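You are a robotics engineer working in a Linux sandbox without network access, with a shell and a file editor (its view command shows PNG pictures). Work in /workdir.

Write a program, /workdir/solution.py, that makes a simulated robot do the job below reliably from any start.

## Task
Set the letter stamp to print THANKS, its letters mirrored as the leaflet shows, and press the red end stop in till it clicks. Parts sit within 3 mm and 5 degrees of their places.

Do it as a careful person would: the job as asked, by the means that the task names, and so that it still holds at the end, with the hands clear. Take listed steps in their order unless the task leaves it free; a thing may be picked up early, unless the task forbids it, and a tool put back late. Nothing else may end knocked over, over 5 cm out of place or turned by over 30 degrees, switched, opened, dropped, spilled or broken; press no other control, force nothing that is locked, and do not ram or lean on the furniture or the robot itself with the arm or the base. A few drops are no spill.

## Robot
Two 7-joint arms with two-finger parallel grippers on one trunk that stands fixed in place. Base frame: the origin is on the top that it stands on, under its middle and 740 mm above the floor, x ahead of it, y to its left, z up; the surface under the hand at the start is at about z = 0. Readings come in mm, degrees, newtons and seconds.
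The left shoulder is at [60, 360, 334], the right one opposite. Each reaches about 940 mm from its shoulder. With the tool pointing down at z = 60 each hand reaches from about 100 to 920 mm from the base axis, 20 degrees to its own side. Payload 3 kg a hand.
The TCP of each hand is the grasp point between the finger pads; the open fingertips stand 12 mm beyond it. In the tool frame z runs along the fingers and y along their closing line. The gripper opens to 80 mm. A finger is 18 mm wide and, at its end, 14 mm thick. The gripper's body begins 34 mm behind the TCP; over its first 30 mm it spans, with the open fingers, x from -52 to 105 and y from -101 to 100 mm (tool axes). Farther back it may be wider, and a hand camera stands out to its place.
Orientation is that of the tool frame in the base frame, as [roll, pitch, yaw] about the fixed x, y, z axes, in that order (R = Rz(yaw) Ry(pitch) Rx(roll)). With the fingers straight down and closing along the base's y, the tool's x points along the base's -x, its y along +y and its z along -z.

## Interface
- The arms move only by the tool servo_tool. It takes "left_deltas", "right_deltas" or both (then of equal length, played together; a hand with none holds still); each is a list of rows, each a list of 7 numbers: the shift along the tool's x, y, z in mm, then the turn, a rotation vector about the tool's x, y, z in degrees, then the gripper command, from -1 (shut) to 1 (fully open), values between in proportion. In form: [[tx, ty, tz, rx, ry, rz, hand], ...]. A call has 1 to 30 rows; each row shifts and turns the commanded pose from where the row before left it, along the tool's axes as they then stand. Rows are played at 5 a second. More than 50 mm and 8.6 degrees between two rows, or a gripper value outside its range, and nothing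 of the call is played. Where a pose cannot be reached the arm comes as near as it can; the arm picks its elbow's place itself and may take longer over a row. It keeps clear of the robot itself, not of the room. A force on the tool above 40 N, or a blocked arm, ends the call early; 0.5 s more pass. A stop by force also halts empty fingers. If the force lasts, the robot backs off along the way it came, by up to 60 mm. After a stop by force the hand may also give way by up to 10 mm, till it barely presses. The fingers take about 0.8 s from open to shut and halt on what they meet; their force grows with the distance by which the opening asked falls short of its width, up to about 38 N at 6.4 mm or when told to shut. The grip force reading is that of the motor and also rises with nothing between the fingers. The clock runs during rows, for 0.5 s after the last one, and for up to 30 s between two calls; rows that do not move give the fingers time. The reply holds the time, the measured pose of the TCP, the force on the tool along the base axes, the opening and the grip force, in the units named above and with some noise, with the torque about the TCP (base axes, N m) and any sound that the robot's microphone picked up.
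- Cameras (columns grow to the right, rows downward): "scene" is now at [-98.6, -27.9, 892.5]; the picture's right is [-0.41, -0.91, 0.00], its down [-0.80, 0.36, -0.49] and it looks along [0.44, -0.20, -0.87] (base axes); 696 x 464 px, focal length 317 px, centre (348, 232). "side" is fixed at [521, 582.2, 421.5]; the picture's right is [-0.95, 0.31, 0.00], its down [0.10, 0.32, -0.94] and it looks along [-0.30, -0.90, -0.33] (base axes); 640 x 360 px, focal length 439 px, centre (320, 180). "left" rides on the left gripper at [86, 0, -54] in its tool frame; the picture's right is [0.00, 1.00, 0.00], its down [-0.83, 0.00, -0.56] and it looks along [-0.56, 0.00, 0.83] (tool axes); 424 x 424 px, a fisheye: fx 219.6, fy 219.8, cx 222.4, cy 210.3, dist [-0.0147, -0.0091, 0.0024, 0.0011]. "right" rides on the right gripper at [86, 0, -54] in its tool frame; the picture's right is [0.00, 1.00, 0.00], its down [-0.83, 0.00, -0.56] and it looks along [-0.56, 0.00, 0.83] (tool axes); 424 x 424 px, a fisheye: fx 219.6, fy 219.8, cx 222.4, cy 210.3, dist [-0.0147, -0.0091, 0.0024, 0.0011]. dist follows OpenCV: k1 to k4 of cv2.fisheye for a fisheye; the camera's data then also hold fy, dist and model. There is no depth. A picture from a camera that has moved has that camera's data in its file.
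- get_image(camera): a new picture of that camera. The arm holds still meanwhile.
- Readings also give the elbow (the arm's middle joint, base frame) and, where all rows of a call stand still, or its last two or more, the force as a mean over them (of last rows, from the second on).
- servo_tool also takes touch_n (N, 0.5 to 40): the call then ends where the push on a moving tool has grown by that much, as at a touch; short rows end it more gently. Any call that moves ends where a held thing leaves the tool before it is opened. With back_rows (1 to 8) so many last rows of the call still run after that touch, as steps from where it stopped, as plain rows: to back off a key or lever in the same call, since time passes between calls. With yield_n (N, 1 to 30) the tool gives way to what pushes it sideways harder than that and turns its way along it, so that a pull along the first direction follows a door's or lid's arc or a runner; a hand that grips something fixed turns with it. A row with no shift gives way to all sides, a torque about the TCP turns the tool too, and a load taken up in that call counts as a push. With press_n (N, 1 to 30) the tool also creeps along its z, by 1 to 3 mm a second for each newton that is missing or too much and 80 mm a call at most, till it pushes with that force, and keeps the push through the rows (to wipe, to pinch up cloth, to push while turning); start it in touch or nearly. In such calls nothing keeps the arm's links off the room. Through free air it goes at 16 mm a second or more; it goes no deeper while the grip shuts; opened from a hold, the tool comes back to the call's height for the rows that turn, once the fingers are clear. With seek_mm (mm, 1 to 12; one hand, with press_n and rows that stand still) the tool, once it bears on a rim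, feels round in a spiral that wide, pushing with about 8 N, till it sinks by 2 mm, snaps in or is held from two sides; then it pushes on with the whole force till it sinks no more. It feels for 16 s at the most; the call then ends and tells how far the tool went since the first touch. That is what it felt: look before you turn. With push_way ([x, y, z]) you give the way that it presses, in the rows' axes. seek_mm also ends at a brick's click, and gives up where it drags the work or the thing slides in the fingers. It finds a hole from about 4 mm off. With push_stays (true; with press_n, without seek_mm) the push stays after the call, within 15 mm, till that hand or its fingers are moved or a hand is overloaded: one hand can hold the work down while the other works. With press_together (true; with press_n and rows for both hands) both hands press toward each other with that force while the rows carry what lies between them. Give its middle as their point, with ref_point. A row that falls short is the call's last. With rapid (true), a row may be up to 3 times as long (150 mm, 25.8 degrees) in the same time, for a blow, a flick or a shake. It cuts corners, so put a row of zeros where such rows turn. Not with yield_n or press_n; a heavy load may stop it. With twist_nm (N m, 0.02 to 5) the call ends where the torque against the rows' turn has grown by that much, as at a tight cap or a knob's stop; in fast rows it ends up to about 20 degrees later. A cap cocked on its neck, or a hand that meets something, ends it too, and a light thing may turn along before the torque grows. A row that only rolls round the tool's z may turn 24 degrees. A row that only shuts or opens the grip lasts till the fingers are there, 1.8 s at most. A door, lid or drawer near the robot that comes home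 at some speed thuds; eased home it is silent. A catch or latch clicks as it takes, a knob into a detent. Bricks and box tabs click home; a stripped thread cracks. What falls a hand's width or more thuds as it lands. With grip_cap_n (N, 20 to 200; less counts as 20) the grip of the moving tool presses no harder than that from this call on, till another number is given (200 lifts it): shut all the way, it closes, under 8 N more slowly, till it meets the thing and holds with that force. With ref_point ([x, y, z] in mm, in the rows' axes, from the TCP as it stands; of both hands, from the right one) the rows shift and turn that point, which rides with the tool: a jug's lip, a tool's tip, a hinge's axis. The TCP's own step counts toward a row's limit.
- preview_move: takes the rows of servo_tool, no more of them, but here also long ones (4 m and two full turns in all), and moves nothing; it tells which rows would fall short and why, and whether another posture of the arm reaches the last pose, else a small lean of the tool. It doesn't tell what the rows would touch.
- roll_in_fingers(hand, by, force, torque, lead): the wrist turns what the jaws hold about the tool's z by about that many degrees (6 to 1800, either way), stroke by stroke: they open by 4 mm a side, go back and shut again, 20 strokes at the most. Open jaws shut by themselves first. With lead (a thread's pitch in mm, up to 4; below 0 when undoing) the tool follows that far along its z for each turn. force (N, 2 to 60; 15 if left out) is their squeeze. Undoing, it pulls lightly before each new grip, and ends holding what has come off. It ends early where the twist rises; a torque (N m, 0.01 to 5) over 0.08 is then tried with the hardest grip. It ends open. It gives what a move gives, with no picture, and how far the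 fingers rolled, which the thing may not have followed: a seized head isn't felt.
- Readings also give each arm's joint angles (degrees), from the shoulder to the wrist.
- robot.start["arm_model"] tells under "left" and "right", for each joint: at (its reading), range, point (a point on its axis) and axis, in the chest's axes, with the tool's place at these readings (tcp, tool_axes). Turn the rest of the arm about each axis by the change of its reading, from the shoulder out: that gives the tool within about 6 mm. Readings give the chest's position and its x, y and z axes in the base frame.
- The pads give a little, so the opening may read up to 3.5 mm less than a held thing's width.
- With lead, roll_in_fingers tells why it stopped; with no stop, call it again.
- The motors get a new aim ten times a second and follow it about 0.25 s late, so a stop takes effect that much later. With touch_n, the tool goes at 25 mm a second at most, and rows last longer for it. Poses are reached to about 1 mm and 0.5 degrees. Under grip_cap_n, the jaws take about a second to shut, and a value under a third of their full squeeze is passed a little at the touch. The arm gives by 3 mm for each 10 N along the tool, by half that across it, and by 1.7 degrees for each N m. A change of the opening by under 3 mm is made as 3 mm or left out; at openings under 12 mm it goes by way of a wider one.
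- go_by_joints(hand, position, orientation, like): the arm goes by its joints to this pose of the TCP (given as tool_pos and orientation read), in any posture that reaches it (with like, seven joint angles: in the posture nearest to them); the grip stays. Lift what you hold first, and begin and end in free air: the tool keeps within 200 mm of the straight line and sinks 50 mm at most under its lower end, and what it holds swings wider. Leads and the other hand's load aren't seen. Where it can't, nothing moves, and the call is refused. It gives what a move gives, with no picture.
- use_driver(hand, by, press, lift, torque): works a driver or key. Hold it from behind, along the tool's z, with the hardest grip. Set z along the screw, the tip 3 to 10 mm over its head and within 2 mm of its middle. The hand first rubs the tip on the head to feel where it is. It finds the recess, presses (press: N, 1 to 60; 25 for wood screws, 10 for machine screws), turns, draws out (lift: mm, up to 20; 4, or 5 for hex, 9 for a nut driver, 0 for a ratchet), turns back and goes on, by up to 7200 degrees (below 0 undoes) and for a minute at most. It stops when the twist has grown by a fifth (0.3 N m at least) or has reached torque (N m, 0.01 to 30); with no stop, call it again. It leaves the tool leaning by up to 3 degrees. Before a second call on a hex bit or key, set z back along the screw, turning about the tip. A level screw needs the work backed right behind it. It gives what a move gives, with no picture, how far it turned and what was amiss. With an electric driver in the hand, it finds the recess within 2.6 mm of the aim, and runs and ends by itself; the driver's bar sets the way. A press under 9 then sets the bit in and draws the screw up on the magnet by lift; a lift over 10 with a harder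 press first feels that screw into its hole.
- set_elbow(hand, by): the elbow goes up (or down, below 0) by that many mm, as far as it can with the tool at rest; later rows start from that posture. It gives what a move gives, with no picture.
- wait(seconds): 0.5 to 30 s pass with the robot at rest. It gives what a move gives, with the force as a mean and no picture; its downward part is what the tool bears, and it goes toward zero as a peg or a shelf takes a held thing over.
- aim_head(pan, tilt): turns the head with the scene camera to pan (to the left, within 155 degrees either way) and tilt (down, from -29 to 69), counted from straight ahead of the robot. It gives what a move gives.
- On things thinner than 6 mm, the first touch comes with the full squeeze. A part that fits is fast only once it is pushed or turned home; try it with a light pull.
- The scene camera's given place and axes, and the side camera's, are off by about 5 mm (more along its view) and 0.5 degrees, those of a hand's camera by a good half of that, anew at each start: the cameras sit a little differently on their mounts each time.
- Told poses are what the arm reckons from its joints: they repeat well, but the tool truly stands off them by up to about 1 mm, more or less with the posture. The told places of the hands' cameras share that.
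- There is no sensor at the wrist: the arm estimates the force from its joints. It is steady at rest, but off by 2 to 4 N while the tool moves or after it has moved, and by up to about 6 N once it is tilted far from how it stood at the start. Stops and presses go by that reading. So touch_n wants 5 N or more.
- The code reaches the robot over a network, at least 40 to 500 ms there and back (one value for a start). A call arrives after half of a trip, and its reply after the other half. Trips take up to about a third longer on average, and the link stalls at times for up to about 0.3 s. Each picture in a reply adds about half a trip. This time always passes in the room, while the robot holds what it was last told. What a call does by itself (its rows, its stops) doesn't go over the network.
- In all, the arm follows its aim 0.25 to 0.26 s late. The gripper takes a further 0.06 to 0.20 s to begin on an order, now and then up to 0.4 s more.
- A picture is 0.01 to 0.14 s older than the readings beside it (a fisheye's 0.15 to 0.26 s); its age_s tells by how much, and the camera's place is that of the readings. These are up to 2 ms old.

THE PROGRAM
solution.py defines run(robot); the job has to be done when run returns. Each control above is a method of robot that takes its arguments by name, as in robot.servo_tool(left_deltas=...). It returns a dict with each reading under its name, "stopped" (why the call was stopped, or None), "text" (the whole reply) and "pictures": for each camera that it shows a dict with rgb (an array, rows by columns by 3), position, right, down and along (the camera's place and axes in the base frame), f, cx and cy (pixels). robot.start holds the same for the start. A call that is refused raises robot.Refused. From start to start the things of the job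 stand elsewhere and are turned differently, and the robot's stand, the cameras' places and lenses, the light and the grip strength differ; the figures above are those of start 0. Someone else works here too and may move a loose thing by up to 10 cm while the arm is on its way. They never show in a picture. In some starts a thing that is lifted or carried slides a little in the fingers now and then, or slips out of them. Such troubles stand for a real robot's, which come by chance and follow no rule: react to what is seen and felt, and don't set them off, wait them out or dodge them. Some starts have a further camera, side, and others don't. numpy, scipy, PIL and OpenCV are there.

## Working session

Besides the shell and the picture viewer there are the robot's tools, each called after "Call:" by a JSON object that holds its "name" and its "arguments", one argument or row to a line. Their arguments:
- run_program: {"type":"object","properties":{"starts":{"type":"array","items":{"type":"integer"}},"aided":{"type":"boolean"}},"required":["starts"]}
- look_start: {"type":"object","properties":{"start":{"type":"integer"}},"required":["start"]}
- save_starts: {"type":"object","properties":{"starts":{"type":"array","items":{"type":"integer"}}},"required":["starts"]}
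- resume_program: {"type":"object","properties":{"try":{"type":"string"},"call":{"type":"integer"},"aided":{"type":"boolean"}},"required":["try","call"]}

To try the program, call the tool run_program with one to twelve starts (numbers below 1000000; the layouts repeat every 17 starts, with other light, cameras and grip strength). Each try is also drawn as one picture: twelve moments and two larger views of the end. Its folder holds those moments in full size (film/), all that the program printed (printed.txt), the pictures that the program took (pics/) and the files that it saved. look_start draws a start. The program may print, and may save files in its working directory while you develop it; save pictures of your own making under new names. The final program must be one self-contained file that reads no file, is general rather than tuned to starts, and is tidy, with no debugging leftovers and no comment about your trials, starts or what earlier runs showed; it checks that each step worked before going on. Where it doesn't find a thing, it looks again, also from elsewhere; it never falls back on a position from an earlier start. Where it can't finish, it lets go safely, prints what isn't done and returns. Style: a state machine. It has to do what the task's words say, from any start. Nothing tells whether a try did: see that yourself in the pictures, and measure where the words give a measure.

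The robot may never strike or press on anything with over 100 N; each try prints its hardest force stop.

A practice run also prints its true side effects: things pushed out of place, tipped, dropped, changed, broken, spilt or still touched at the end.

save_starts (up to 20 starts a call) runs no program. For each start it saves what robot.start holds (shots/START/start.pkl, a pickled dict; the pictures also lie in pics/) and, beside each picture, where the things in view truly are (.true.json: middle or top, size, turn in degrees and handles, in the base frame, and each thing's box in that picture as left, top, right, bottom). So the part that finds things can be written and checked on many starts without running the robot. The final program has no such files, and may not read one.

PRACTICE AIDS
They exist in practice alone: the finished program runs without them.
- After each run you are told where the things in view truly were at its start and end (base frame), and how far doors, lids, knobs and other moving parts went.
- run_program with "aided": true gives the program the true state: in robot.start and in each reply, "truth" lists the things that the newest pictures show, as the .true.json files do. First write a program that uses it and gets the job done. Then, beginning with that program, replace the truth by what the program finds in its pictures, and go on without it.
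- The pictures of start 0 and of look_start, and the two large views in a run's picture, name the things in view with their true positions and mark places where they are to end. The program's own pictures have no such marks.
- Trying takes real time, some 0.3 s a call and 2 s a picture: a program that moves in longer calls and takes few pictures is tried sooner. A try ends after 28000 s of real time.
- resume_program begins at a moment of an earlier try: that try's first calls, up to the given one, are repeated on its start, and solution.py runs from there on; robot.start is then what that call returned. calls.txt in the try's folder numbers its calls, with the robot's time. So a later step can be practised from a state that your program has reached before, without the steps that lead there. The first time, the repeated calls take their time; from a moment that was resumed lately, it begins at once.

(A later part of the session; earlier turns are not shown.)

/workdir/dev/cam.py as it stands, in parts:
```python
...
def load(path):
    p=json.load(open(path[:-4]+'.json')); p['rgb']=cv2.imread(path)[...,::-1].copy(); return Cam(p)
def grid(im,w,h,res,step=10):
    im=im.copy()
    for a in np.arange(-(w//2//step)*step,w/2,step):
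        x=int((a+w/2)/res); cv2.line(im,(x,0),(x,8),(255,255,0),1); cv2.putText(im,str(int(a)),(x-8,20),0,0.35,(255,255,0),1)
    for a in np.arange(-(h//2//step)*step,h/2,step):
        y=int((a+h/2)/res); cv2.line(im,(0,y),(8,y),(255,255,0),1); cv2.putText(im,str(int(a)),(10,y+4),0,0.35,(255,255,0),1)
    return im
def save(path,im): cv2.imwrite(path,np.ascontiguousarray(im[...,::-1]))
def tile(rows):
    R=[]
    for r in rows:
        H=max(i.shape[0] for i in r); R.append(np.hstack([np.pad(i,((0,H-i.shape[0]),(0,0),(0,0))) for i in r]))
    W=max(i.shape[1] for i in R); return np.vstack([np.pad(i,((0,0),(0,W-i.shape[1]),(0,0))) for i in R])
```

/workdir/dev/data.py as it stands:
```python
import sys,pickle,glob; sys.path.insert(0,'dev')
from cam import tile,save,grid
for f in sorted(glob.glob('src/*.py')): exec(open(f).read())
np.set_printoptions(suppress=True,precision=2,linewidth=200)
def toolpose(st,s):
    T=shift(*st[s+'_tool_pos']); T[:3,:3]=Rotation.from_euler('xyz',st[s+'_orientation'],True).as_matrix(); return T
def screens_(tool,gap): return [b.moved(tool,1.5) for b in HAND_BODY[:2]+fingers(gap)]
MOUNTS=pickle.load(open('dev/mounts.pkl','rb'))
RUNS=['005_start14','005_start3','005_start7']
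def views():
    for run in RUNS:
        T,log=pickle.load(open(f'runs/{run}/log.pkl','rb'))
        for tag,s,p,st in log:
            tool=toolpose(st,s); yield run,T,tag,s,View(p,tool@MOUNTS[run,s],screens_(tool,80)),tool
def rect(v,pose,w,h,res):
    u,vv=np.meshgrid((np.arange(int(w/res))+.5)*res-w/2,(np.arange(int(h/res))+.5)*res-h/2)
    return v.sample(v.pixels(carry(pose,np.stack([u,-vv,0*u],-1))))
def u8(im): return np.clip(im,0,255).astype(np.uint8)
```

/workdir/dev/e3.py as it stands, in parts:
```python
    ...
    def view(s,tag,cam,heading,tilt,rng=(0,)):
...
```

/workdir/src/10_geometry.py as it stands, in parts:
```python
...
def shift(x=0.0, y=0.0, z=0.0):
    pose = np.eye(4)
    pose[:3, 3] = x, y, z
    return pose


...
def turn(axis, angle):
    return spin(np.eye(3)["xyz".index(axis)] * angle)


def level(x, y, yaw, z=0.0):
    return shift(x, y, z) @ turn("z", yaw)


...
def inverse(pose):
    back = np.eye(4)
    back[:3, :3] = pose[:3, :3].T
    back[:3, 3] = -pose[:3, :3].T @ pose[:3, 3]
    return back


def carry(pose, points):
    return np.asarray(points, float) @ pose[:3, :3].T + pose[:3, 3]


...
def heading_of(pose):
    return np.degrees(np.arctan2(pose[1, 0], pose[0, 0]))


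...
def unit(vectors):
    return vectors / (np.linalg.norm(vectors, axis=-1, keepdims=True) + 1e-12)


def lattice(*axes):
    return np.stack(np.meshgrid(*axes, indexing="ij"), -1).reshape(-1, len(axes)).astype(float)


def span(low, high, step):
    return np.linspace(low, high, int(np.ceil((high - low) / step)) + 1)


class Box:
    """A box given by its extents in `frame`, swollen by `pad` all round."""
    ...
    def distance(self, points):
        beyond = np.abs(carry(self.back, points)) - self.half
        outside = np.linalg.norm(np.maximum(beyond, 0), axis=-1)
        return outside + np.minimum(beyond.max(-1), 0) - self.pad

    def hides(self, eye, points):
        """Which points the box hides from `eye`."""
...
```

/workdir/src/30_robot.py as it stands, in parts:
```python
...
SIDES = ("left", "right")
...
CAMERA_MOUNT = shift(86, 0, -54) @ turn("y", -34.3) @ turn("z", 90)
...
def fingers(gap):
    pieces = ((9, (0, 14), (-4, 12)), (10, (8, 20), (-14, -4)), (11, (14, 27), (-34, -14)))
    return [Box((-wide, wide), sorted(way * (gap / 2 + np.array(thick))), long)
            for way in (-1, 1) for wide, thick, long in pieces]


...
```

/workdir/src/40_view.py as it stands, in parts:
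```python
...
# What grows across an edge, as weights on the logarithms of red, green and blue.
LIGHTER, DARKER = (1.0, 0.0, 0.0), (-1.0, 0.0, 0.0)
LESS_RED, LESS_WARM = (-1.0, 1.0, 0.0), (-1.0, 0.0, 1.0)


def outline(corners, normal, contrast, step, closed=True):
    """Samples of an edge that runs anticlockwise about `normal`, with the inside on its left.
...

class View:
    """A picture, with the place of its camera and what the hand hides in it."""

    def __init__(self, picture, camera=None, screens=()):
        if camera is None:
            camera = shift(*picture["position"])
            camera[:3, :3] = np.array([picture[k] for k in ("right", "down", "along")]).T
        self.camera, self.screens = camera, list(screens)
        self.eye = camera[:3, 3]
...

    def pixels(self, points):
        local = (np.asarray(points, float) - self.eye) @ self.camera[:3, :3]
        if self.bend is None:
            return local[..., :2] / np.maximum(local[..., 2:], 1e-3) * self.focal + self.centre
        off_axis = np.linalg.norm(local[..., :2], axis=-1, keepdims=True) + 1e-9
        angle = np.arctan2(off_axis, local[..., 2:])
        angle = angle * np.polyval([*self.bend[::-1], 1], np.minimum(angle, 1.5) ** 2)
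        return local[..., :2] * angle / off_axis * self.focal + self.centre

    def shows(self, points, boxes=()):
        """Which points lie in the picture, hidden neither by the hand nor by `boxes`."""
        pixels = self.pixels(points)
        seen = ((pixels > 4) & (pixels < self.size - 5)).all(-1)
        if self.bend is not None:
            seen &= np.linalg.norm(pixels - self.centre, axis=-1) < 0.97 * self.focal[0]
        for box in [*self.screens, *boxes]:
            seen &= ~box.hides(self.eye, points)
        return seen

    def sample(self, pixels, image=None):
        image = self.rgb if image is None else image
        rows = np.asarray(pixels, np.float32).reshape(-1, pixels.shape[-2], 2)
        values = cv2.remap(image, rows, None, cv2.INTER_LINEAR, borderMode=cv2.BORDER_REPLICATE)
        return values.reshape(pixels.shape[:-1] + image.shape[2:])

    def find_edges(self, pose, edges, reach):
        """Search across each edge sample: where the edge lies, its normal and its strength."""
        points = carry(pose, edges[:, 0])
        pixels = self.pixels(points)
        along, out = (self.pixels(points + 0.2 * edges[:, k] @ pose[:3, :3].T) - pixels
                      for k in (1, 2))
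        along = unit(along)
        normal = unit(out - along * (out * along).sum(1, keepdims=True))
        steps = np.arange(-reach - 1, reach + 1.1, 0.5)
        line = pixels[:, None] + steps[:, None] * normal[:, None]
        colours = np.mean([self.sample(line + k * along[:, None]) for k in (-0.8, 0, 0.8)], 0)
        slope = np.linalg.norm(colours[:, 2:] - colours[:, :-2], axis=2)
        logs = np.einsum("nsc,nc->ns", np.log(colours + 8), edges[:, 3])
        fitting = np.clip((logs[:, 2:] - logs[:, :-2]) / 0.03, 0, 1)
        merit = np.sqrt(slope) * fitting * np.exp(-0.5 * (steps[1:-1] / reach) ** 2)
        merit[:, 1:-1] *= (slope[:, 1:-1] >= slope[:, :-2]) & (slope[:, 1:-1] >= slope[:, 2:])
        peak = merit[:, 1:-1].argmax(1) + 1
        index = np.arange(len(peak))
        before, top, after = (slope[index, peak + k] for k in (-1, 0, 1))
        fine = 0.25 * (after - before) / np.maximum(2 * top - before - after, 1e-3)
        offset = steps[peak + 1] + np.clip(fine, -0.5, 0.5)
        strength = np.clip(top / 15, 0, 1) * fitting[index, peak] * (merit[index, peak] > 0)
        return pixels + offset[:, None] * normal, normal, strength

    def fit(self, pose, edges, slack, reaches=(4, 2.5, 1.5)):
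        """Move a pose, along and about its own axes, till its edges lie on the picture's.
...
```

View /workdir/v/a.png

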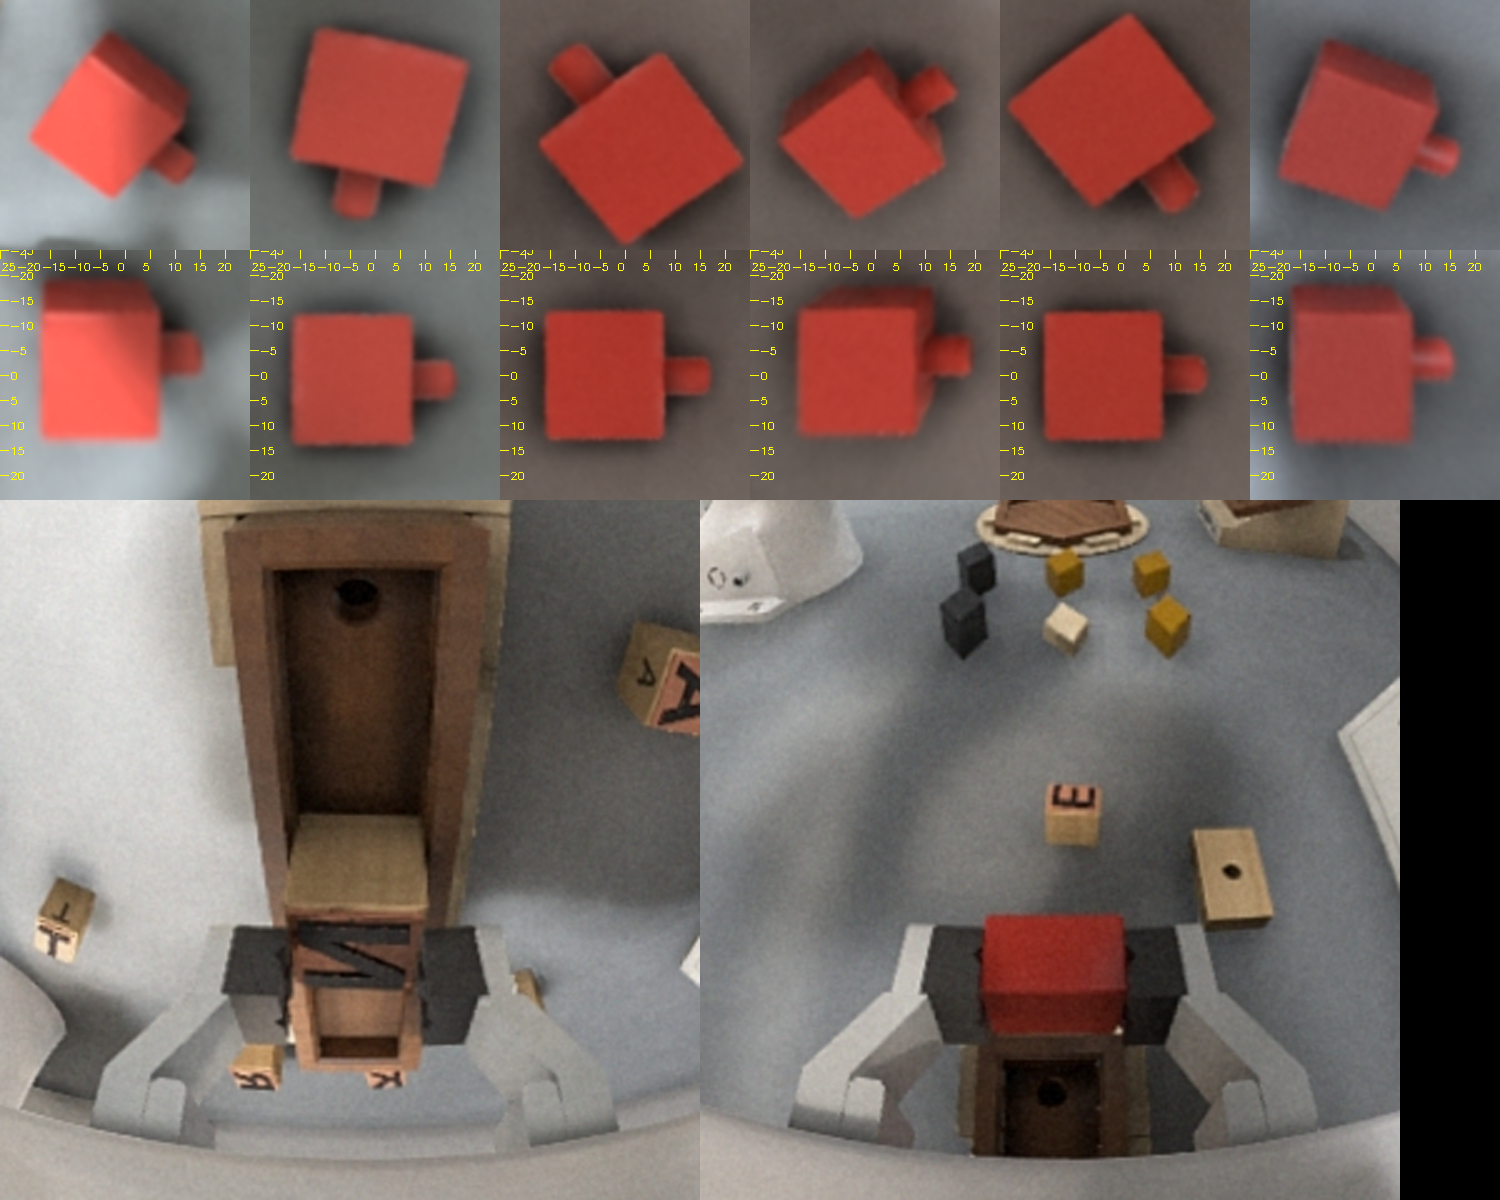

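```bash
cd /workdir; cat > dev/t6.py <<'E'
exec(open('dev/data.py').read())
rows=[]
for ks in ([1,2,5,6,8],[9,10,11,12,16]):
    a=[];b=[]
    for k in ks:
        st=pickle.load(open(f'shots/{k}/start.pkl','rb')); p=st['pictures']['left']
        rgb=cv2.GaussianBlur(np.asarray(p['rgb'],np.float32),(0,0),.8); w=np.median(rgb[372:395,160:280].reshape(-1,3),0); print(k,w)
        L=np.log(rgb*(w.mean()/w)+8); warm=L[...,0]-L[...,2]; red=L[...,0]-L[...,1]
        m=np.zeros_like(rgb)+rgb.mean(2,keepdims=True)*.5; m[warm>.15]=(0,0,255); m[warm>.25]=(255,255,0); m[(warm>.25)&(red>.22)]=(0,200,0); m[red>.65]=(255,0,0)
        a.append(p['rgb'][:300,40:380]); b.append(u8(m)[:300,40:380])
    rows+=[a,b]
save('v/a.png',tile(rows))
E
python3 dev/t6.py
```

```text
1 [190.33 195.93 195.05]
2 [216.02 192.62 181.27]
5 [163.46 163.36 161.9 ]
6 [185.   181.62 181.65]
8 [163.39 164.05 168.43]
9 [191.89 184.55 178.86]
10 [153.71 150.8  143.45]
11 [174.09 164.09 156.66]
12 [201.43 201.79 195.2 ]
16 [183.29 178.99 167.54]
```

View /workdir/v/a.png

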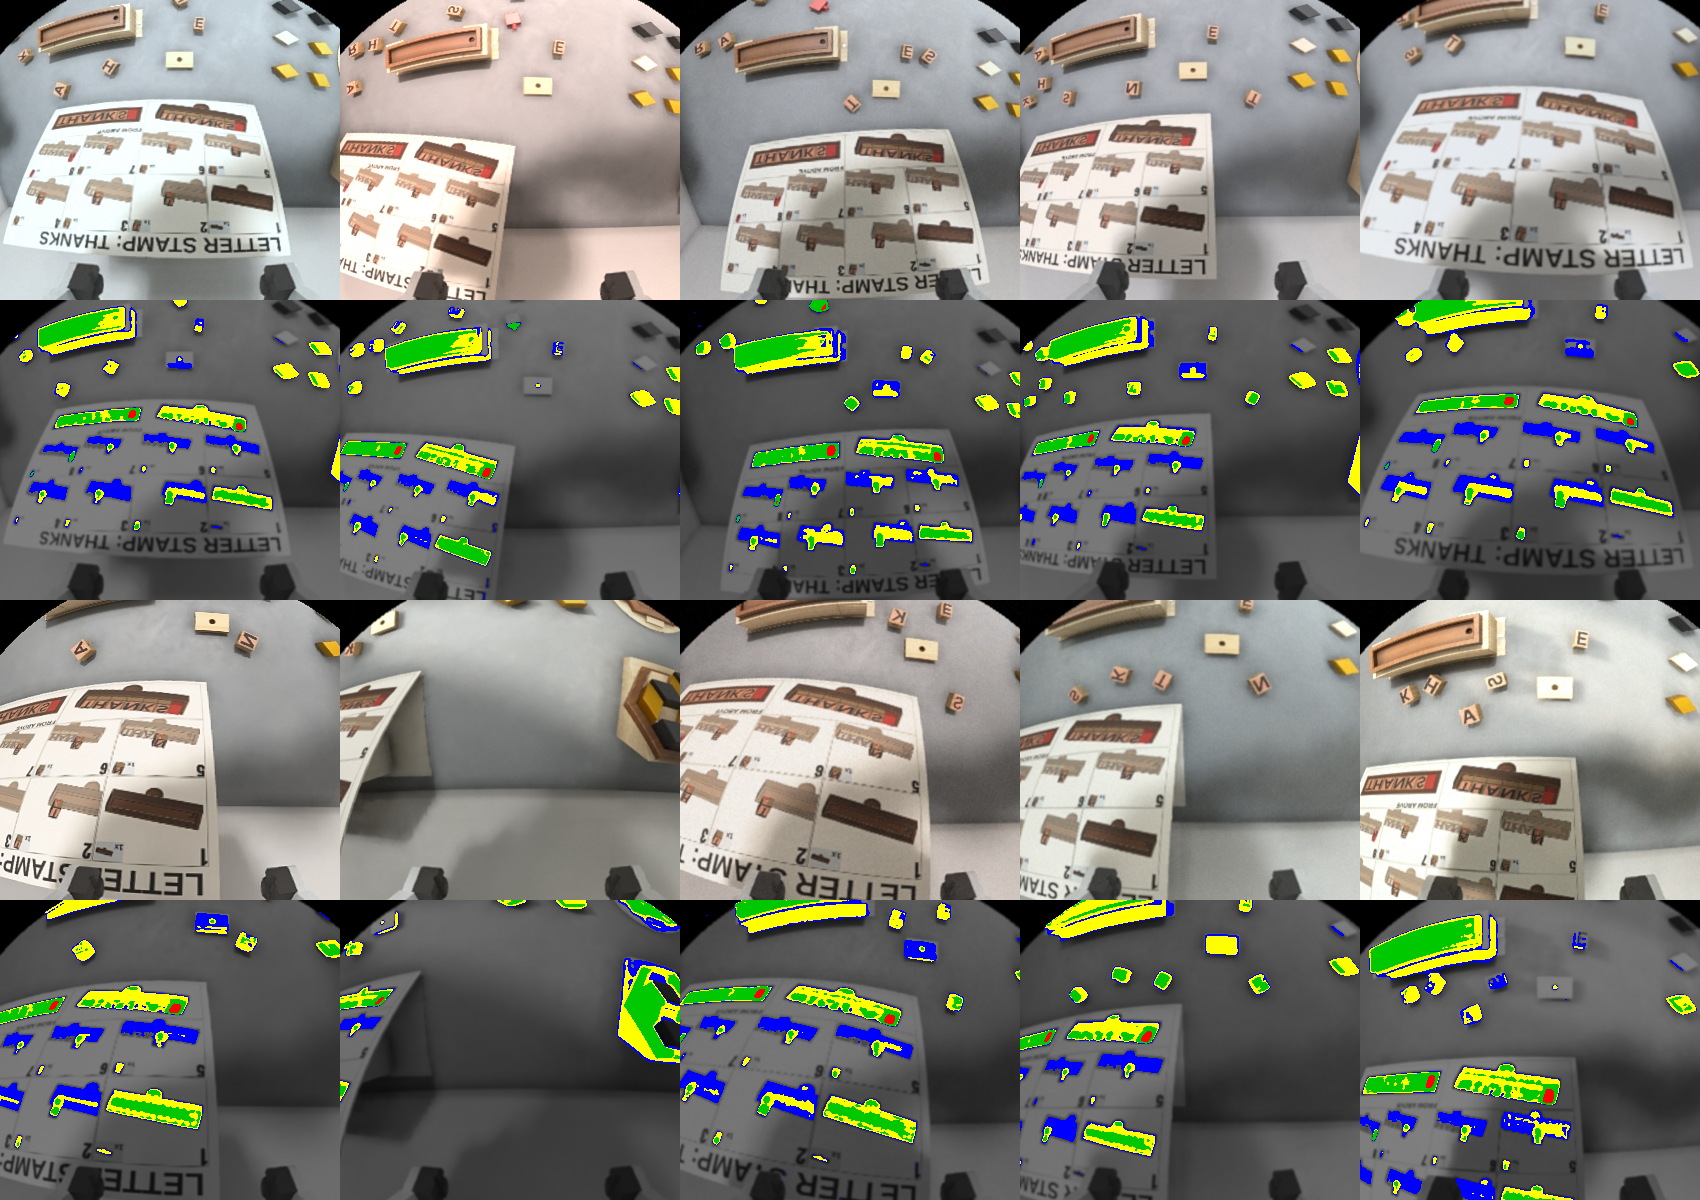

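```bash
cd /workdir; cat > dev/t7.py <<'E'
exec(open('dev/data.py').read())
import json
r=[]
for k in (1,5,8):
    st=pickle.load(open(f'shots/{k}/start.pkl','rb')); p=st['pictures']['left']
    T={t['name']:t for t in json.load(open(f'shots/{k}/pics/000_left.true.json'))['things']}; lf=T['stamp leaflet']
    leaf=level(*lf['centre'][:2],lf['yaw'])@shift(0,-96)@turn('x',60)
    r.append(grid(u8(rect(View(p),leaf@shift(0,160),460,360,.85)),460,360,.85,40))
save('v/a.png',tile([r]))
E
python3 dev/t7.py
```

```text
(no output)
```

View /workdir/v/a.png

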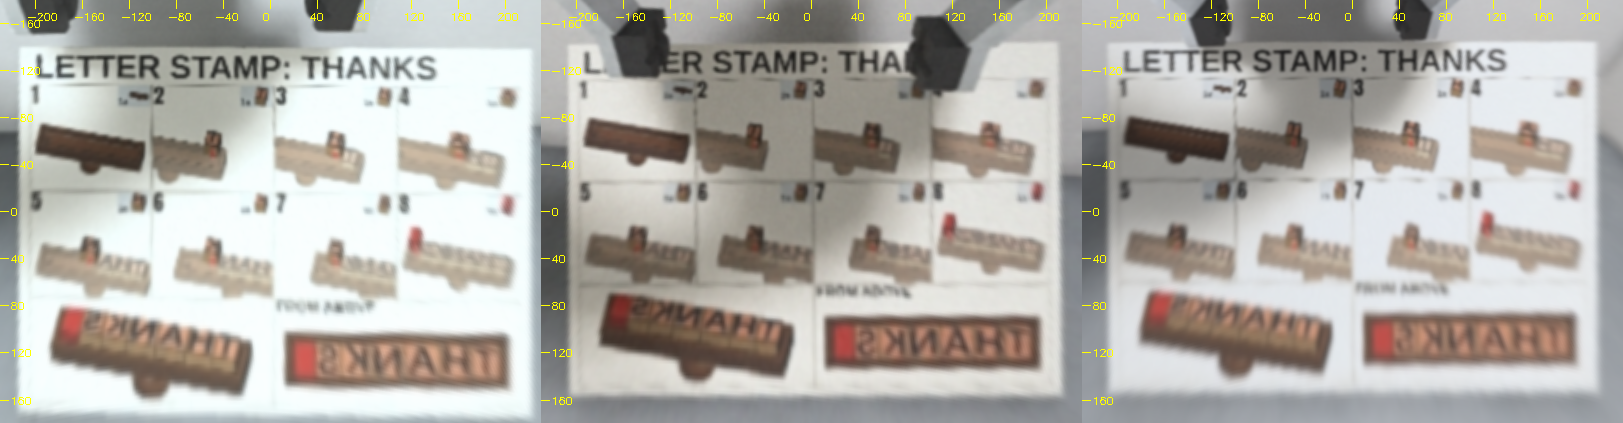

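```bash
cd /workdir; cat > src/20_kit.py <<'E'
# ---------------------------------------------------------------- the kit

# The stamp's frame lies on the table under the holder's middle, x toward the end where the word
# begins and y toward the leaflet. A part's frame lies in the middle of its body, with the axes
# that the stamp's frame has once the part is set.
WORD = "THANKS"
STOP = "end stop"
WIDTHS = {"T": 20, "H": 24, "A": 26, "N": 25, "K": 22, "S": 19, "E": 18, "R": 28, STOP: 16}
HALF_DEPTH, HALF_HEIGHT = 13.0, 12.0
TYPE_FOOT, TYPE_FACE = 15.0, 17.0
RIM, SLOT_FLOOR, ROW_END, PEG_HOLE = 75.0, 64.0, 76.0, -68.0
HOLDER = Box((-84.3, 84.3), (-20.3, 20.3), (10, RIM))
CRADLE = [Box((-93, 93), (-29, 29), (0, 58)), Box((-107, 107), (-29, 29), (0, 4))]
PEG_PLATE = Box((-201, -149), (68, 102), (0, 14))
TABLE = Box((-3000, 3000), (-3000, 3000), (-500, 0))
WORK_AREA = Box((-350, 370), (-370, 400), (-10, 200))
ROOM = [Box((378, 900), (-3000, 3000), (-500, 3000), pad=8),  # side wall
        Box((-3000, 3000), (412, 900), (-500, 3000), pad=8),  # front wall
        Box((318, 400), (-3000, -45), (175, 208), pad=10),  # window sill
        Box((-1200, -365), (-300, 412), (0, 40), pad=5),  # the neighbouring kit
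        Box((-720, -520), (140, 350), (0, 140), pad=10)]
SHEET = turn("x", 60)  # in the leaflet's frame, which lies in the middle of its lower edge
LEAFLET = [Box((-210, 210), (0, 305), (-40, 0), SHEET), Box((-210, 210), (60, 195), (0, 100))]

# The raised letters as they look from above: outlines anticlockwise, counters clockwise.
GLYPHS = {letter: [np.array(ring.split(), float).reshape(-1, 2) for ring in rings.split("/")]
          for letter, rings in {
    "T": "-7.6 10 -7.6 6.7 -1.8 6.7 -1.8 -10 1.8 -10 1.8 6.7 7.6 6.7 7.6 10",
    "H": """-9.3 10 -9.3 -10 -4.9 -10 -4.9 -1.5 4.9 -1.5 4.9 -10 9.3 -10 9.3 10 4.9 10 4.9 2
            -4.9 2 -4.9 10""",
    "A": """-2.5 10 -10.6 -10 -6 -10 -4.1 -4.9 4.1 -4.9 6 -10 10.6 -10 2.5 10 /
            0 6 2.8 -1.6 -2.8 -1.6""",
    "N": "-10 10 -10 -10 -4.6 -10 5.8 5.2 5.8 -10 10 -10 10 10 4.6 10 -5.8 -5.2 -5.8 10",
    "K": """-7.8 10 -0.9 1.6 -8.4 -10 -4.2 -10 1.9 -0.9 4.5 -2.6 4.5 -10 8.2 -10 8.2 10 4.5 10
            4.5 1.2 -3.6 10""",
    "S": """-2.5 9.7 -5.2 8.1 -6.3 5.2 -3.4 4.6 -2.4 6.3 0 7 2.2 6.5 3.1 4.7 1.8 2.7 -3.6 1 -5.8 -0.8
            -6.8 -3.4 -6.6 -5.9 -5.2 -8.2 -3.1 -9.5 0 -10 3.1 -9.5 5.8 -7.7 6.9 -4.7 3.8 -4.1
            2.5 -6.3 0 -7 -2.6 -6.3 -3.5 -4.4 -1.9 -2.1 3.5 -0.4 5.2 1 6.2 3.4 6.1 6.2 5.2 7.9
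            3.2 9.3 0.4 10""",
    "E": """-5.8 10 -5.8 6.8 3 6.8 3 1.8 -5.2 1.8 -5.2 -1.4 3 -1.4 3 -6.8 -6.2 -6.8 -6.2 -10
            6.2 -10 6.2 10""",
    "R": """-3.8 10 -7 9.2 -9.4 7.6 -10.6 5 -10.2 2.2 -8.6 0.1 -5.2 -1.6 -11.4 -10 -6 -10 -0.4 -2.4
            6.1 -2.4 6.1 -10 11 -10 11 10 / -5.2 4.5 -3.9 6.2 -1.8 6.8 6.1 6.8 6.1 0.8 -2.6 0.8
            -4.8 2.1""",
}.items()}


class Part:
    """A letter block or the end stop, and where it was last seen (None while unknown)."""

    def __init__(self, name):
        self.name, self.width = name, WIDTHS[name]
        self.title = name if name == STOP else f"letter {name}"
        self.pose = None
        half = self.width / 2
        self.body = Box((-half, half), (-HALF_DEPTH, HALF_DEPTH), (-HALF_HEIGHT, HALF_HEIGHT))
        if name == STOP:
            self.boxes = [self.body, Box((-3.7, 3.7), (-3.7, 3.7), (-22, -HALF_HEIGHT))]
            self.rests = [turn("y", 90), turn("x", 180), turn("x", 90)]
        else:
            self.boxes = [self.body, Box((1 - half, half - 1), (-12, 12), (HALF_HEIGHT, TYPE_FACE))]
            self.rests = [np.eye(4), turn("y", 90), turn("x", 90), turn("x", 180)]
        self.corners = np.concatenate([box.corners() for box in self.boxes])
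        self.twins = [np.eye(4)] + [turn("z", 180)] * (name in ("H", "N", STOP))

    def resting(self, pose, floor=0.0):
        """The pose, raised or lowered till the part touches a level floor."""
        return shift(z=floor - carry(pose, self.corners)[:, 2].min()) @ pose

    def turns_needed(self, pose):
        """How many quarter turns part a resting pose from one that the part can be set from."""
        axis = np.abs(pose[2, :3]).argmax()
        if self.name == STOP:
            return (0, 2, 1)[axis]
        return 1 - int(np.round(pose[2, 2]))

    def place(self):
        """Its pose in the finished stamp, in the stamp's frame."""
        before = WORD if self.name == STOP else WORD[:WORD.index(self.name)]
        x = ROW_END - sum(WIDTHS[letter] for letter in before) - self.width / 2
        return shift(x, 0, SLOT_FLOOR + HALF_HEIGHT)


E
python3 - <<'E'
import re
s=open('src/40_view.py').read()
s=s.replace('''LIGHTER, DARKER = (1.0, 0.0, 0.0), (-1.0, 0.0, 0.0)
LESS_RED, LESS_WARM = (-1.0, 1.0, 0.0), (-1.0, 0.0, 1.0)
''','''LIGHTER, LESS_RED, ANYTHING = (1.0, 0.0, 0.0), (-1.0, 1.0, 0.0), (0.0, 0.0, 0.0)
''')
a=s.index('class View:'); b=s.index('    def pixels(')
s=s[:a]+'''def silhouette(box, eye, contrast):
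    """Samples of the edges that bound a box as seen from `eye`."""
    eye, rows = carry(box.back, eye), []
    for first, second in itertools.combinations(np.concatenate([np.eye(3), -np.eye(3)]), 2):
        along = np.cross(first, second)
        facing = [normal @ eye > np.abs(normal) @ box.half for normal in (first, second)]
        if along.any() and facing[0] != facing[1]:
            reach = np.abs(along) @ box.half - 1.5
            rows += [((first + second) * box.half + t * along, along, first + second, contrast)
                     for t in span(-reach, reach, 1.5)]
    return carry_edges(box.pose, np.array(rows).reshape(-1, 4, 3))


def carry_edges(pose, edges):
    moved = edges.copy()
    moved[:, :3] = edges[:, :3] @ pose[:3, :3].T
    moved[:, 0] += pose[:3, 3]
    return moved


class View:
    """A picture from a hand's camera, with the camera's pose and the boxes of the hand in it."""

    def __init__(self, picture, camera, screens=()):
        self.camera, self.screens = camera, list(screens)
        self.eye = camera[:3, 3]
        self.focal = np.array([picture["f"], picture["fy"]])
        self.centre = np.array([picture["cx"], picture["cy"]])
        self.bend = picture["dist"]
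        rgb = cv2.GaussianBlur(np.asarray(picture["rgb"], np.float32), (0, 0), 0.6)
        self.size = np.array(rgb.shape[1::-1])
        # The gripper's white body fills the foot of the picture and tells the colour cast.
        white = np.median(rgb[-52:-28, 160:-140], (0, 1)) + 1
        self.rgb = rgb * (white.mean() / white)
        red, green, blue = cv2.split(cv2.GaussianBlur(np.log(self.rgb + 10), (0, 0), 0.6))
        self.light = self.rgb[..., 0].copy()
        self.warm = np.clip((red - blue - 0.06) / 0.12, 0, 1)
        self.brown = np.clip((red - green - 0.12) / 0.1, 0, 1)
        self.crimson = np.clip((red - green - 1.5 * (green - blue) - 0.14) / 0.2, 0, 1)

'''+s[b:]
s=s.replace('''        if self.bend is None:
            return local[..., :2] / np.maximum(local[..., 2:], 1e-3) * self.focal + self.centre
''','')
s=s.replace('''        if self.bend is not None:
            seen &= np.linalg.norm(pixels - self.centre, axis=-1) < 0.97 * self.focal[0]
''','''        seen &= np.linalg.norm(pixels - self.centre, axis=-1) < 0.97 * self.focal[0]
''')
s=s.replace('''        fitting = np.clip((logs[:, 2:] - logs[:, :-2]) / 0.03, 0, 1)
''','''        fitting = np.clip((logs[:, 2:] - logs[:, :-2]) / 0.03, 0, 1)
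        fitting[~edges[:, 3].any(1)] = 1
''')
open('src/40_view.py','w').write(s)
E
cat > src/45_find.py <<'E'
# ---------------------------------------------------------------- finding things

def find_mount(picture, gap):
    """Where the camera sits on the hand, from where it sees the dark pads on the white fingers."""
    edges = []
    for way in (1, -1):
        inner, outer = way * (gap / 2 + 2.5), way * (gap / 2 + 9.27)
        corners = [(9, inner, 9.27), (9, outer, 9.27), (9, outer, -4.66), (-10.1, outer, -4.66),
                   (-10.1, inner, -4.66)]
        edges += [outline(corners[:3][::-way], (1, 0, 0), LIGHTER, 1.0, closed=False),
                  outline(corners[2:][::-way], (0, 0, -1), LIGHTER, 1.0, closed=False)]
    edges = carry_edges(inverse(CAMERA_MOUNT), np.concatenate(edges))
    error, share = View(picture, np.eye(4)).fit(np.eye(4), edges, (3, 3, 5, 0.1, 0.1, 0.3),
                                                (10, 7, 4, 2, 1.5))
    return CAMERA_MOUNT @ inverse(error), share


def find_pattern(views, tint, inside, outside, area, yaws, cell=4.0):
    """The level pose at which the points `inside` have a tint and those `outside` have not.

    Returns the pose, within the x and y ranges of `area`, and a score of up to 1.
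    """
    margin = int(np.linalg.norm(outside[:, :2], axis=1).max() / cell) + 2
    xs, ys = (np.arange(low - margin * cell, high + margin * cell, cell) for low, high in area)
    layers = {}
    for z in {*inside[:, 2], *outside[:, 2]}:
        points = lattice(xs, ys, [z]).reshape(len(xs), len(ys), 3)
        seen = np.array([view.shows(points) for view in views])
        tints = np.array([view.sample(view.pixels(points), tint(view)) for view in views])
        layers[z] = ((tints - 0.5) * seen).sum(0) / np.maximum(seen.sum(0), 1)

    def mean_at(points, yaw):
        total = 0
        for (i, j, _), z in zip(np.round(carry(turn("z", yaw), points) / cell).astype(int),
                                points[:, 2]):
            total = total + layers[z][margin + i:i - margin, margin + j:j - margin]
        return total / len(points)

    scores = np.array([mean_at(inside, yaw) - mean_at(outside, yaw) for yaw in yaws])
    k, i, j = np.unravel_index(cv2.GaussianBlur(scores, (3, 3), 0).argmax(), scores.shape)
    return level(xs[margin + i], ys[margin + j], yaws[k]), scores[k, i, j]


def fit_holder(view, stamp, slack, reaches, blockers=()):
    """Fit the stamp's frame to the outline of the holder's rim; also tells how well it agrees."""
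    edges = outline(HOLDER.corners()[[1, 5, 7, 3]], (0, 0, 1), LESS_RED, 2.5)
    placed = carry_edges(stamp, edges)
    averted = ((view.eye - placed[:, 0]) * placed[:, 2]).sum(1) < 0
    seen = view.shows(placed[:, 0], blockers)
    return view.fit(stamp, edges[averted & seen], slack, reaches)


def find_holder(views, area):
    """The stamp's frame, roughly and but for a half turn, with a score."""
    inside = lattice(span(-80, 80, 10), (-16, 0, 16), [RIM])
    outside = np.concatenate([lattice(span(-80, 80, 16), (-30, 30), [RIM]),
                              lattice((-93, 93), span(-16, 16, 6), [RIM])])
    return find_pattern(views, lambda view: view.brown, inside, outside, area, np.arange(0, 180, 5))


def orient_holder(view, stamp):
    """Of the frame and its half turn, the one that has the dark peg hole where it belongs."""
    def brightness(pose):
        spots = lattice(PEG_HOLE + span(-3, 3, 1), span(-3, 3, 1), [SLOT_FLOOR])
        return np.percentile(view.sample(view.pixels(carry(pose, spots)), view.light), 25)

    return min(stamp, stamp @ turn("z", 180), key=brightness)


def find_leaflet(views, stamp):
    """The leaflet's frame, from the two brown pictures along its lower edge, with a score."""
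    inside = lattice([*span(-170, -26, 18), *span(18, 186, 18)], (42, 60), [0])
    outside = np.concatenate([lattice(span(-190, 190, 30), [12], [0]),
                              lattice(span(10, 190, 15), [86], [0]),
                              lattice((-202, -194, -7, 0, 203, 209), (42, 60), [0])])
    corners = carry(stamp, lattice((-260, 260), (70, 320), [0]))[:, :2]
    return find_pattern(views, lambda view: view.warm, carry(SHEET, inside), carry(SHEET, outside),
                        list(zip(corners.min(0), corners.max(0))),
                        heading_of(stamp) + np.arange(-35, 35.1, 1.25))


def find_spots(view, stamp, blockers, cell=3.0):
    """Middles of the wooden or red patches on the table below the camera."""
    reach = 1.25 * view.eye[2]
    steps = np.arange(-reach, reach, cell)
    points = lattice(view.eye[0] + steps, view.eye[1] + steps, [HALF_HEIGHT])
    points = points.reshape(len(steps), len(steps), 3)
    tint = view.sample(view.pixels(points), view.warm)
    warm = tint > 0
    tint[warm] *= (view.shows(farther(view.eye, points[warm]), blockers)
                   & (WORK_AREA.moved(stamp).distance(points[warm]) < 0))
    tint = cv2.GaussianBlur(cv2.morphologyEx(tint, cv2.MORPH_CLOSE, np.ones((3, 3))), (0, 0), 2.6)
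    spots = points[(tint == cv2.dilate(tint, np.ones((9, 9)))) & (tint > 0.3)]
    return spots[np.linalg.norm(spots[:, :2] - view.eye[:2], axis=1) < reach - 25]


def farther(eye, points):
    """Where the lines of sight through some points meet the table."""
    return eye + (points - eye) * (eye[2] / np.maximum(eye[2] - points[..., 2:], 1))


GLYPH_SCALE, GLYPH_MIDDLE = 8, 160
GLYPH_MAPS = {letter: cv2.fillPoly(np.zeros((2 * GLYPH_MIDDLE + 1,) * 2, np.uint8),
                                   [np.int32(np.round(ring * GLYPH_SCALE + GLYPH_MIDDLE))
                                    for ring in rings], 1) for letter, rings in GLYPHS.items()}


def draw_face(part, eye, points):
    """How light a block's face is along lines of sight, and which of them meet the face."""
    rays = points - eye
    dark = np.zeros(len(points), bool)
    for z in (TYPE_FACE, (TYPE_FACE + TYPE_FOOT) / 2, TYPE_FOOT):
        hits = eye[:2] + rays[:, :2] * (z - eye[2]) / np.minimum(rays[:, 2:], -1e-3)
        cells = np.clip(hits * GLYPH_SCALE + GLYPH_MIDDLE + 0.5, 0, 2 * GLYPH_MIDDLE).astype(int)
        dark |= GLYPH_MAPS[part.name][cells[:, 1], cells[:, 0]] > 0
    return ~dark, dark | (np.abs(hits) < part.body.half[:2] - 1.2).all(1)


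def draw_shape(part, eye, points):
    """Which lines of sight meet a part; all of them count."""
    beyond = eye + 2 * (points - eye)
    return np.any([box.hides(eye, beyond) for box in part.boxes], 0), np.ones(len(points), bool)


Match = namedtuple("Match", "score part pose")


def recognise(view, guesses, shifts, blockers=(), by_face=True):
    """Compare the picture with drawings of parts in poses near one another, each at many shifts.

    A block is told by its face or by its shape, the stop by its shape. Returns the best match
    for each guess, best first; the score is the correlation.
    """
    is_stop = guesses[0][0].name == STOP
    by_face = by_face and not is_stop
    image, draw = ((view.light, draw_face) if by_face else
                   (view.crimson if is_stop else view.warm, draw_shape))
    middle = np.mean([carry(pose, (0, 0, TYPE_FOOT * by_face)) for _, pose in guesses], 0)
    way = unit(middle - view.eye)
    right = unit(np.cross(view.camera[:3, 1], way))
    steps = np.linspace(-1, 1, 41) * (18 if by_face else 27)
    grid = middle + lattice(steps, steps) @ [right, np.cross(way, right)]
    values = view.sample(view.pixels(grid + shifts[:, None]), image)
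    values -= values.mean(1, keepdims=True)
    seen = view.shows(grid, blockers) if by_face else view.shows(farther(view.eye, grid), blockers)
    blur = 1.1 * np.linalg.norm(middle - view.eye) / view.focal[0] / (steps[1] - steps[0])
    drawings, masks, shares = [], [], []
    for part, pose in guesses:
        back = inverse(pose)
        drawing, mask = draw(part, carry(back, view.eye), carry(back, grid))
        shares.append(seen[mask if by_face else drawing].sum() / max(60, (mask if by_face else drawing).sum()))
        drawing = cv2.GaussianBlur(np.float32(drawing).reshape(41, 41), (0, 0), blur).ravel()
        mask = mask & seen
        drawings.append((drawing - drawing[mask].sum() / max(1, mask.sum())) * mask)
        masks.append(mask)
    drawings, masks = np.float32(drawings).T, np.float32(masks).T
    spread = values ** 2 @ masks - (values @ masks) ** 2 / np.maximum(masks.sum(0), 1)
    scores = values @ drawings / np.sqrt(np.maximum(spread, 0) * (drawings ** 2).sum(0) + 1)
    scores *= np.clip(np.array(shares) / 0.75, 0, 1)
    matches = [Match(float(column.max()), part, shift(*shifts[column.argmax()]) @ pose)
               for (part, pose), column in zip(guesses, scores.T)]
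    return sorted(matches, key=lambda match: -match.score)


def part_edges(part, eye):
    """The edges that a part shows to an eye, which is given in its own frame."""
    if part.name == STOP:
        edges = silhouette(part.body, eye, LESS_RED)
        beside = edges[:, 0] + edges[:, 2]
        return edges[~part.boxes[1].moved(np.eye(4), 1.0).hides(eye, 2 * beside - eye)]
    edges = silhouette(part.body, eye, ANYTHING)
    if eye[2] < 2 * TYPE_FACE:
        return edges
    rings = [outline(np.insert(ring, 2, TYPE_FACE, 1), (0, 0, 1), LIGHTER, 1.2)
             for ring in GLYPHS[part.name]]
    letter = np.concatenate(rings)
    letter[((eye - letter[:, 0]) * letter[:, 2]).sum(1) > 0, 0, 2] = TYPE_FOOT
    clear = draw_face(part, eye, letter[:, 0] + 1.2 * letter[:, 2])[0]
    return np.concatenate([letter[clear], edges[edges[:, 0, 2] < HALF_HEIGHT - 1]])


def refine(view, match, axes, slack, blockers=(), by_face=True):
    """Fit a match to the picture's edges, moving it along and about `axes` by `slack`."""
    part, pose = match.part, match.pose
    pivot = axes.copy()
    pivot[:3, 3] = pose[:3, 3]
    edges = carry_edges(pose, part_edges(part, carry(inverse(pose), view.eye)))
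    edges = edges[view.shows(edges[:, 0], blockers)]
    pixel = np.linalg.norm(pose[:3, 3] - view.eye) / view.focal[0]
    reach = np.clip(1.6 / pixel, 1.5, 3.5)
    fitted, _ = view.fit(pivot, carry_edges(inverse(pivot), edges), slack, (reach, 2, 1.5, 1.5))
    pose = fitted @ inverse(pivot) @ pose
    return recognise(view, [(part, pose)], np.zeros((1, 3)), blockers, by_face)[0]


E
cat > dev/t8.py <<'E'
exec(open('dev/data.py').read())
import time
# mount from single pictures
for run in RUNS:
    T,log=pickle.load(open(f'runs/{run}/log.pkl','rb'))
    for side in SIDES:
        out=[]
        for tag,s,p,st in log:
            if s!=side: continue
            m,sh=find_mount(p,st[side+'_finger_gap']); D=m@inverse(MOUNTS[run,s])
            out.append([*(carry(D,[0,0,10])-[0,0,10]),*(carry(D,[0,0,110])-[0,0,110]),sh])
        out=np.array(out); print(run,side,out.mean(0),out.std(0),out[:,-1].min())
for run in RUNS:
  for side in SIDES:
    V=[(v,T) for r,T,tag,s,v,tool in views() if r==run and s==side and tag=='holder'][:3]
    v,T=V[0]; t=time.time(); H,sc=find_holder([v],((100,650),(-700,300))); t1=time.time()-t
    H2,sh=fit_holder(v,H,(5,5,0,0,0,3),(5,3,2,1.5)); H2=orient_holder(v,H2)
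    t=time.time(); L,ls=find_leaflet([a for a,_ in V],H2); lf=T['stamp leaflet']; D=inverse(level(*lf['centre'][:2],lf['yaw'])@shift(0,-96))@L
    print(run,side,H[:2,3],heading_of(H).round(),round(sc,2),H2[:2,3],heading_of(H2).round(1),round(sh,2),'leaf',D[:2,3],heading_of(D).round(1),round(ls,2),round(t1,1),round(time.time()-t,1))
E
python3 dev/t8.py
```

```text
005_start14 left [-0.02  0.12  0.05  0.31 -0.03  0.05  0.97] [0.04 0.03 0.02 0.04 0.05 0.02 0.03] 0.875
005_start14 right [ 0.06 -0.03 -0.04  0.21 -0.28 -0.04  0.97] [0.03 0.02 0.02 0.03 0.04 0.02 0.04] 0.875
005_start3 left [-0.05 -0.11  0.05 -0.14  0.24  0.05  0.97] [0.03 0.03 0.01 0.03 0.04 0.01 0.04] 0.8522727272727273
005_start3 right [-0.01  0.01  0.01  0.25 -0.15  0.01  0.97] [0.06 0.03 0.02 0.06 0.06 0.02 0.03] 0.9318181818181818
005_start7 left [ 0.08 -0.07  0.03  0.48  0.08  0.03  0.98] [0.02 0.01 0.02 0.02 0.03 0.02 0.02] 0.9318181818181818
005_start7 right [ 0.05 -0.08 -0.02  0.27  0.1  -0.02  0.97] [0.03 0.03 0.02 0.03 0.05 0.02 0.03] 0.9204545454545454
005_start14 left [ 328. -172.] 90.0 0.95 [ 324.94 -172.1 ] -89.9 0.98 leaf [-6.66  0.68] -1.9 0.84 0.1 0.6
005_start14 right [ 324. -172.] 90.0 0.94 [ 325.27 -172.25] -89.9 0.96 leaf [-6.54  0.81] -1.9 0.84 0.1 0.6
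005_start3 left [ 324. -172.] 90.0 0.86 [ 324.38 -171.83] -89.9 0.96 leaf [-4.83 -2.17] -1.7 0.88 0.1 0.6
005_start3 right [ 328. -172.] 90.0 0.97 [ 328.35 -171.84] -92.1 0.53 leaf [-5.01 -3.57] -2.6 0.88 0.1 0.6
005_start7 left [ 328. -172.] 90.0 0.96 [ 328.68 -171.43] -92.5 0.66 leaf [-7.46 -0.09] -1.8 0.92 0.1 0.6
005_start7 right [ 328. -172.] 90.0 0.95 [ 325.7  -171.71] -90.0 0.98 leaf [-0.99  0.46] -1.7 0.89 0.1 0.5
```

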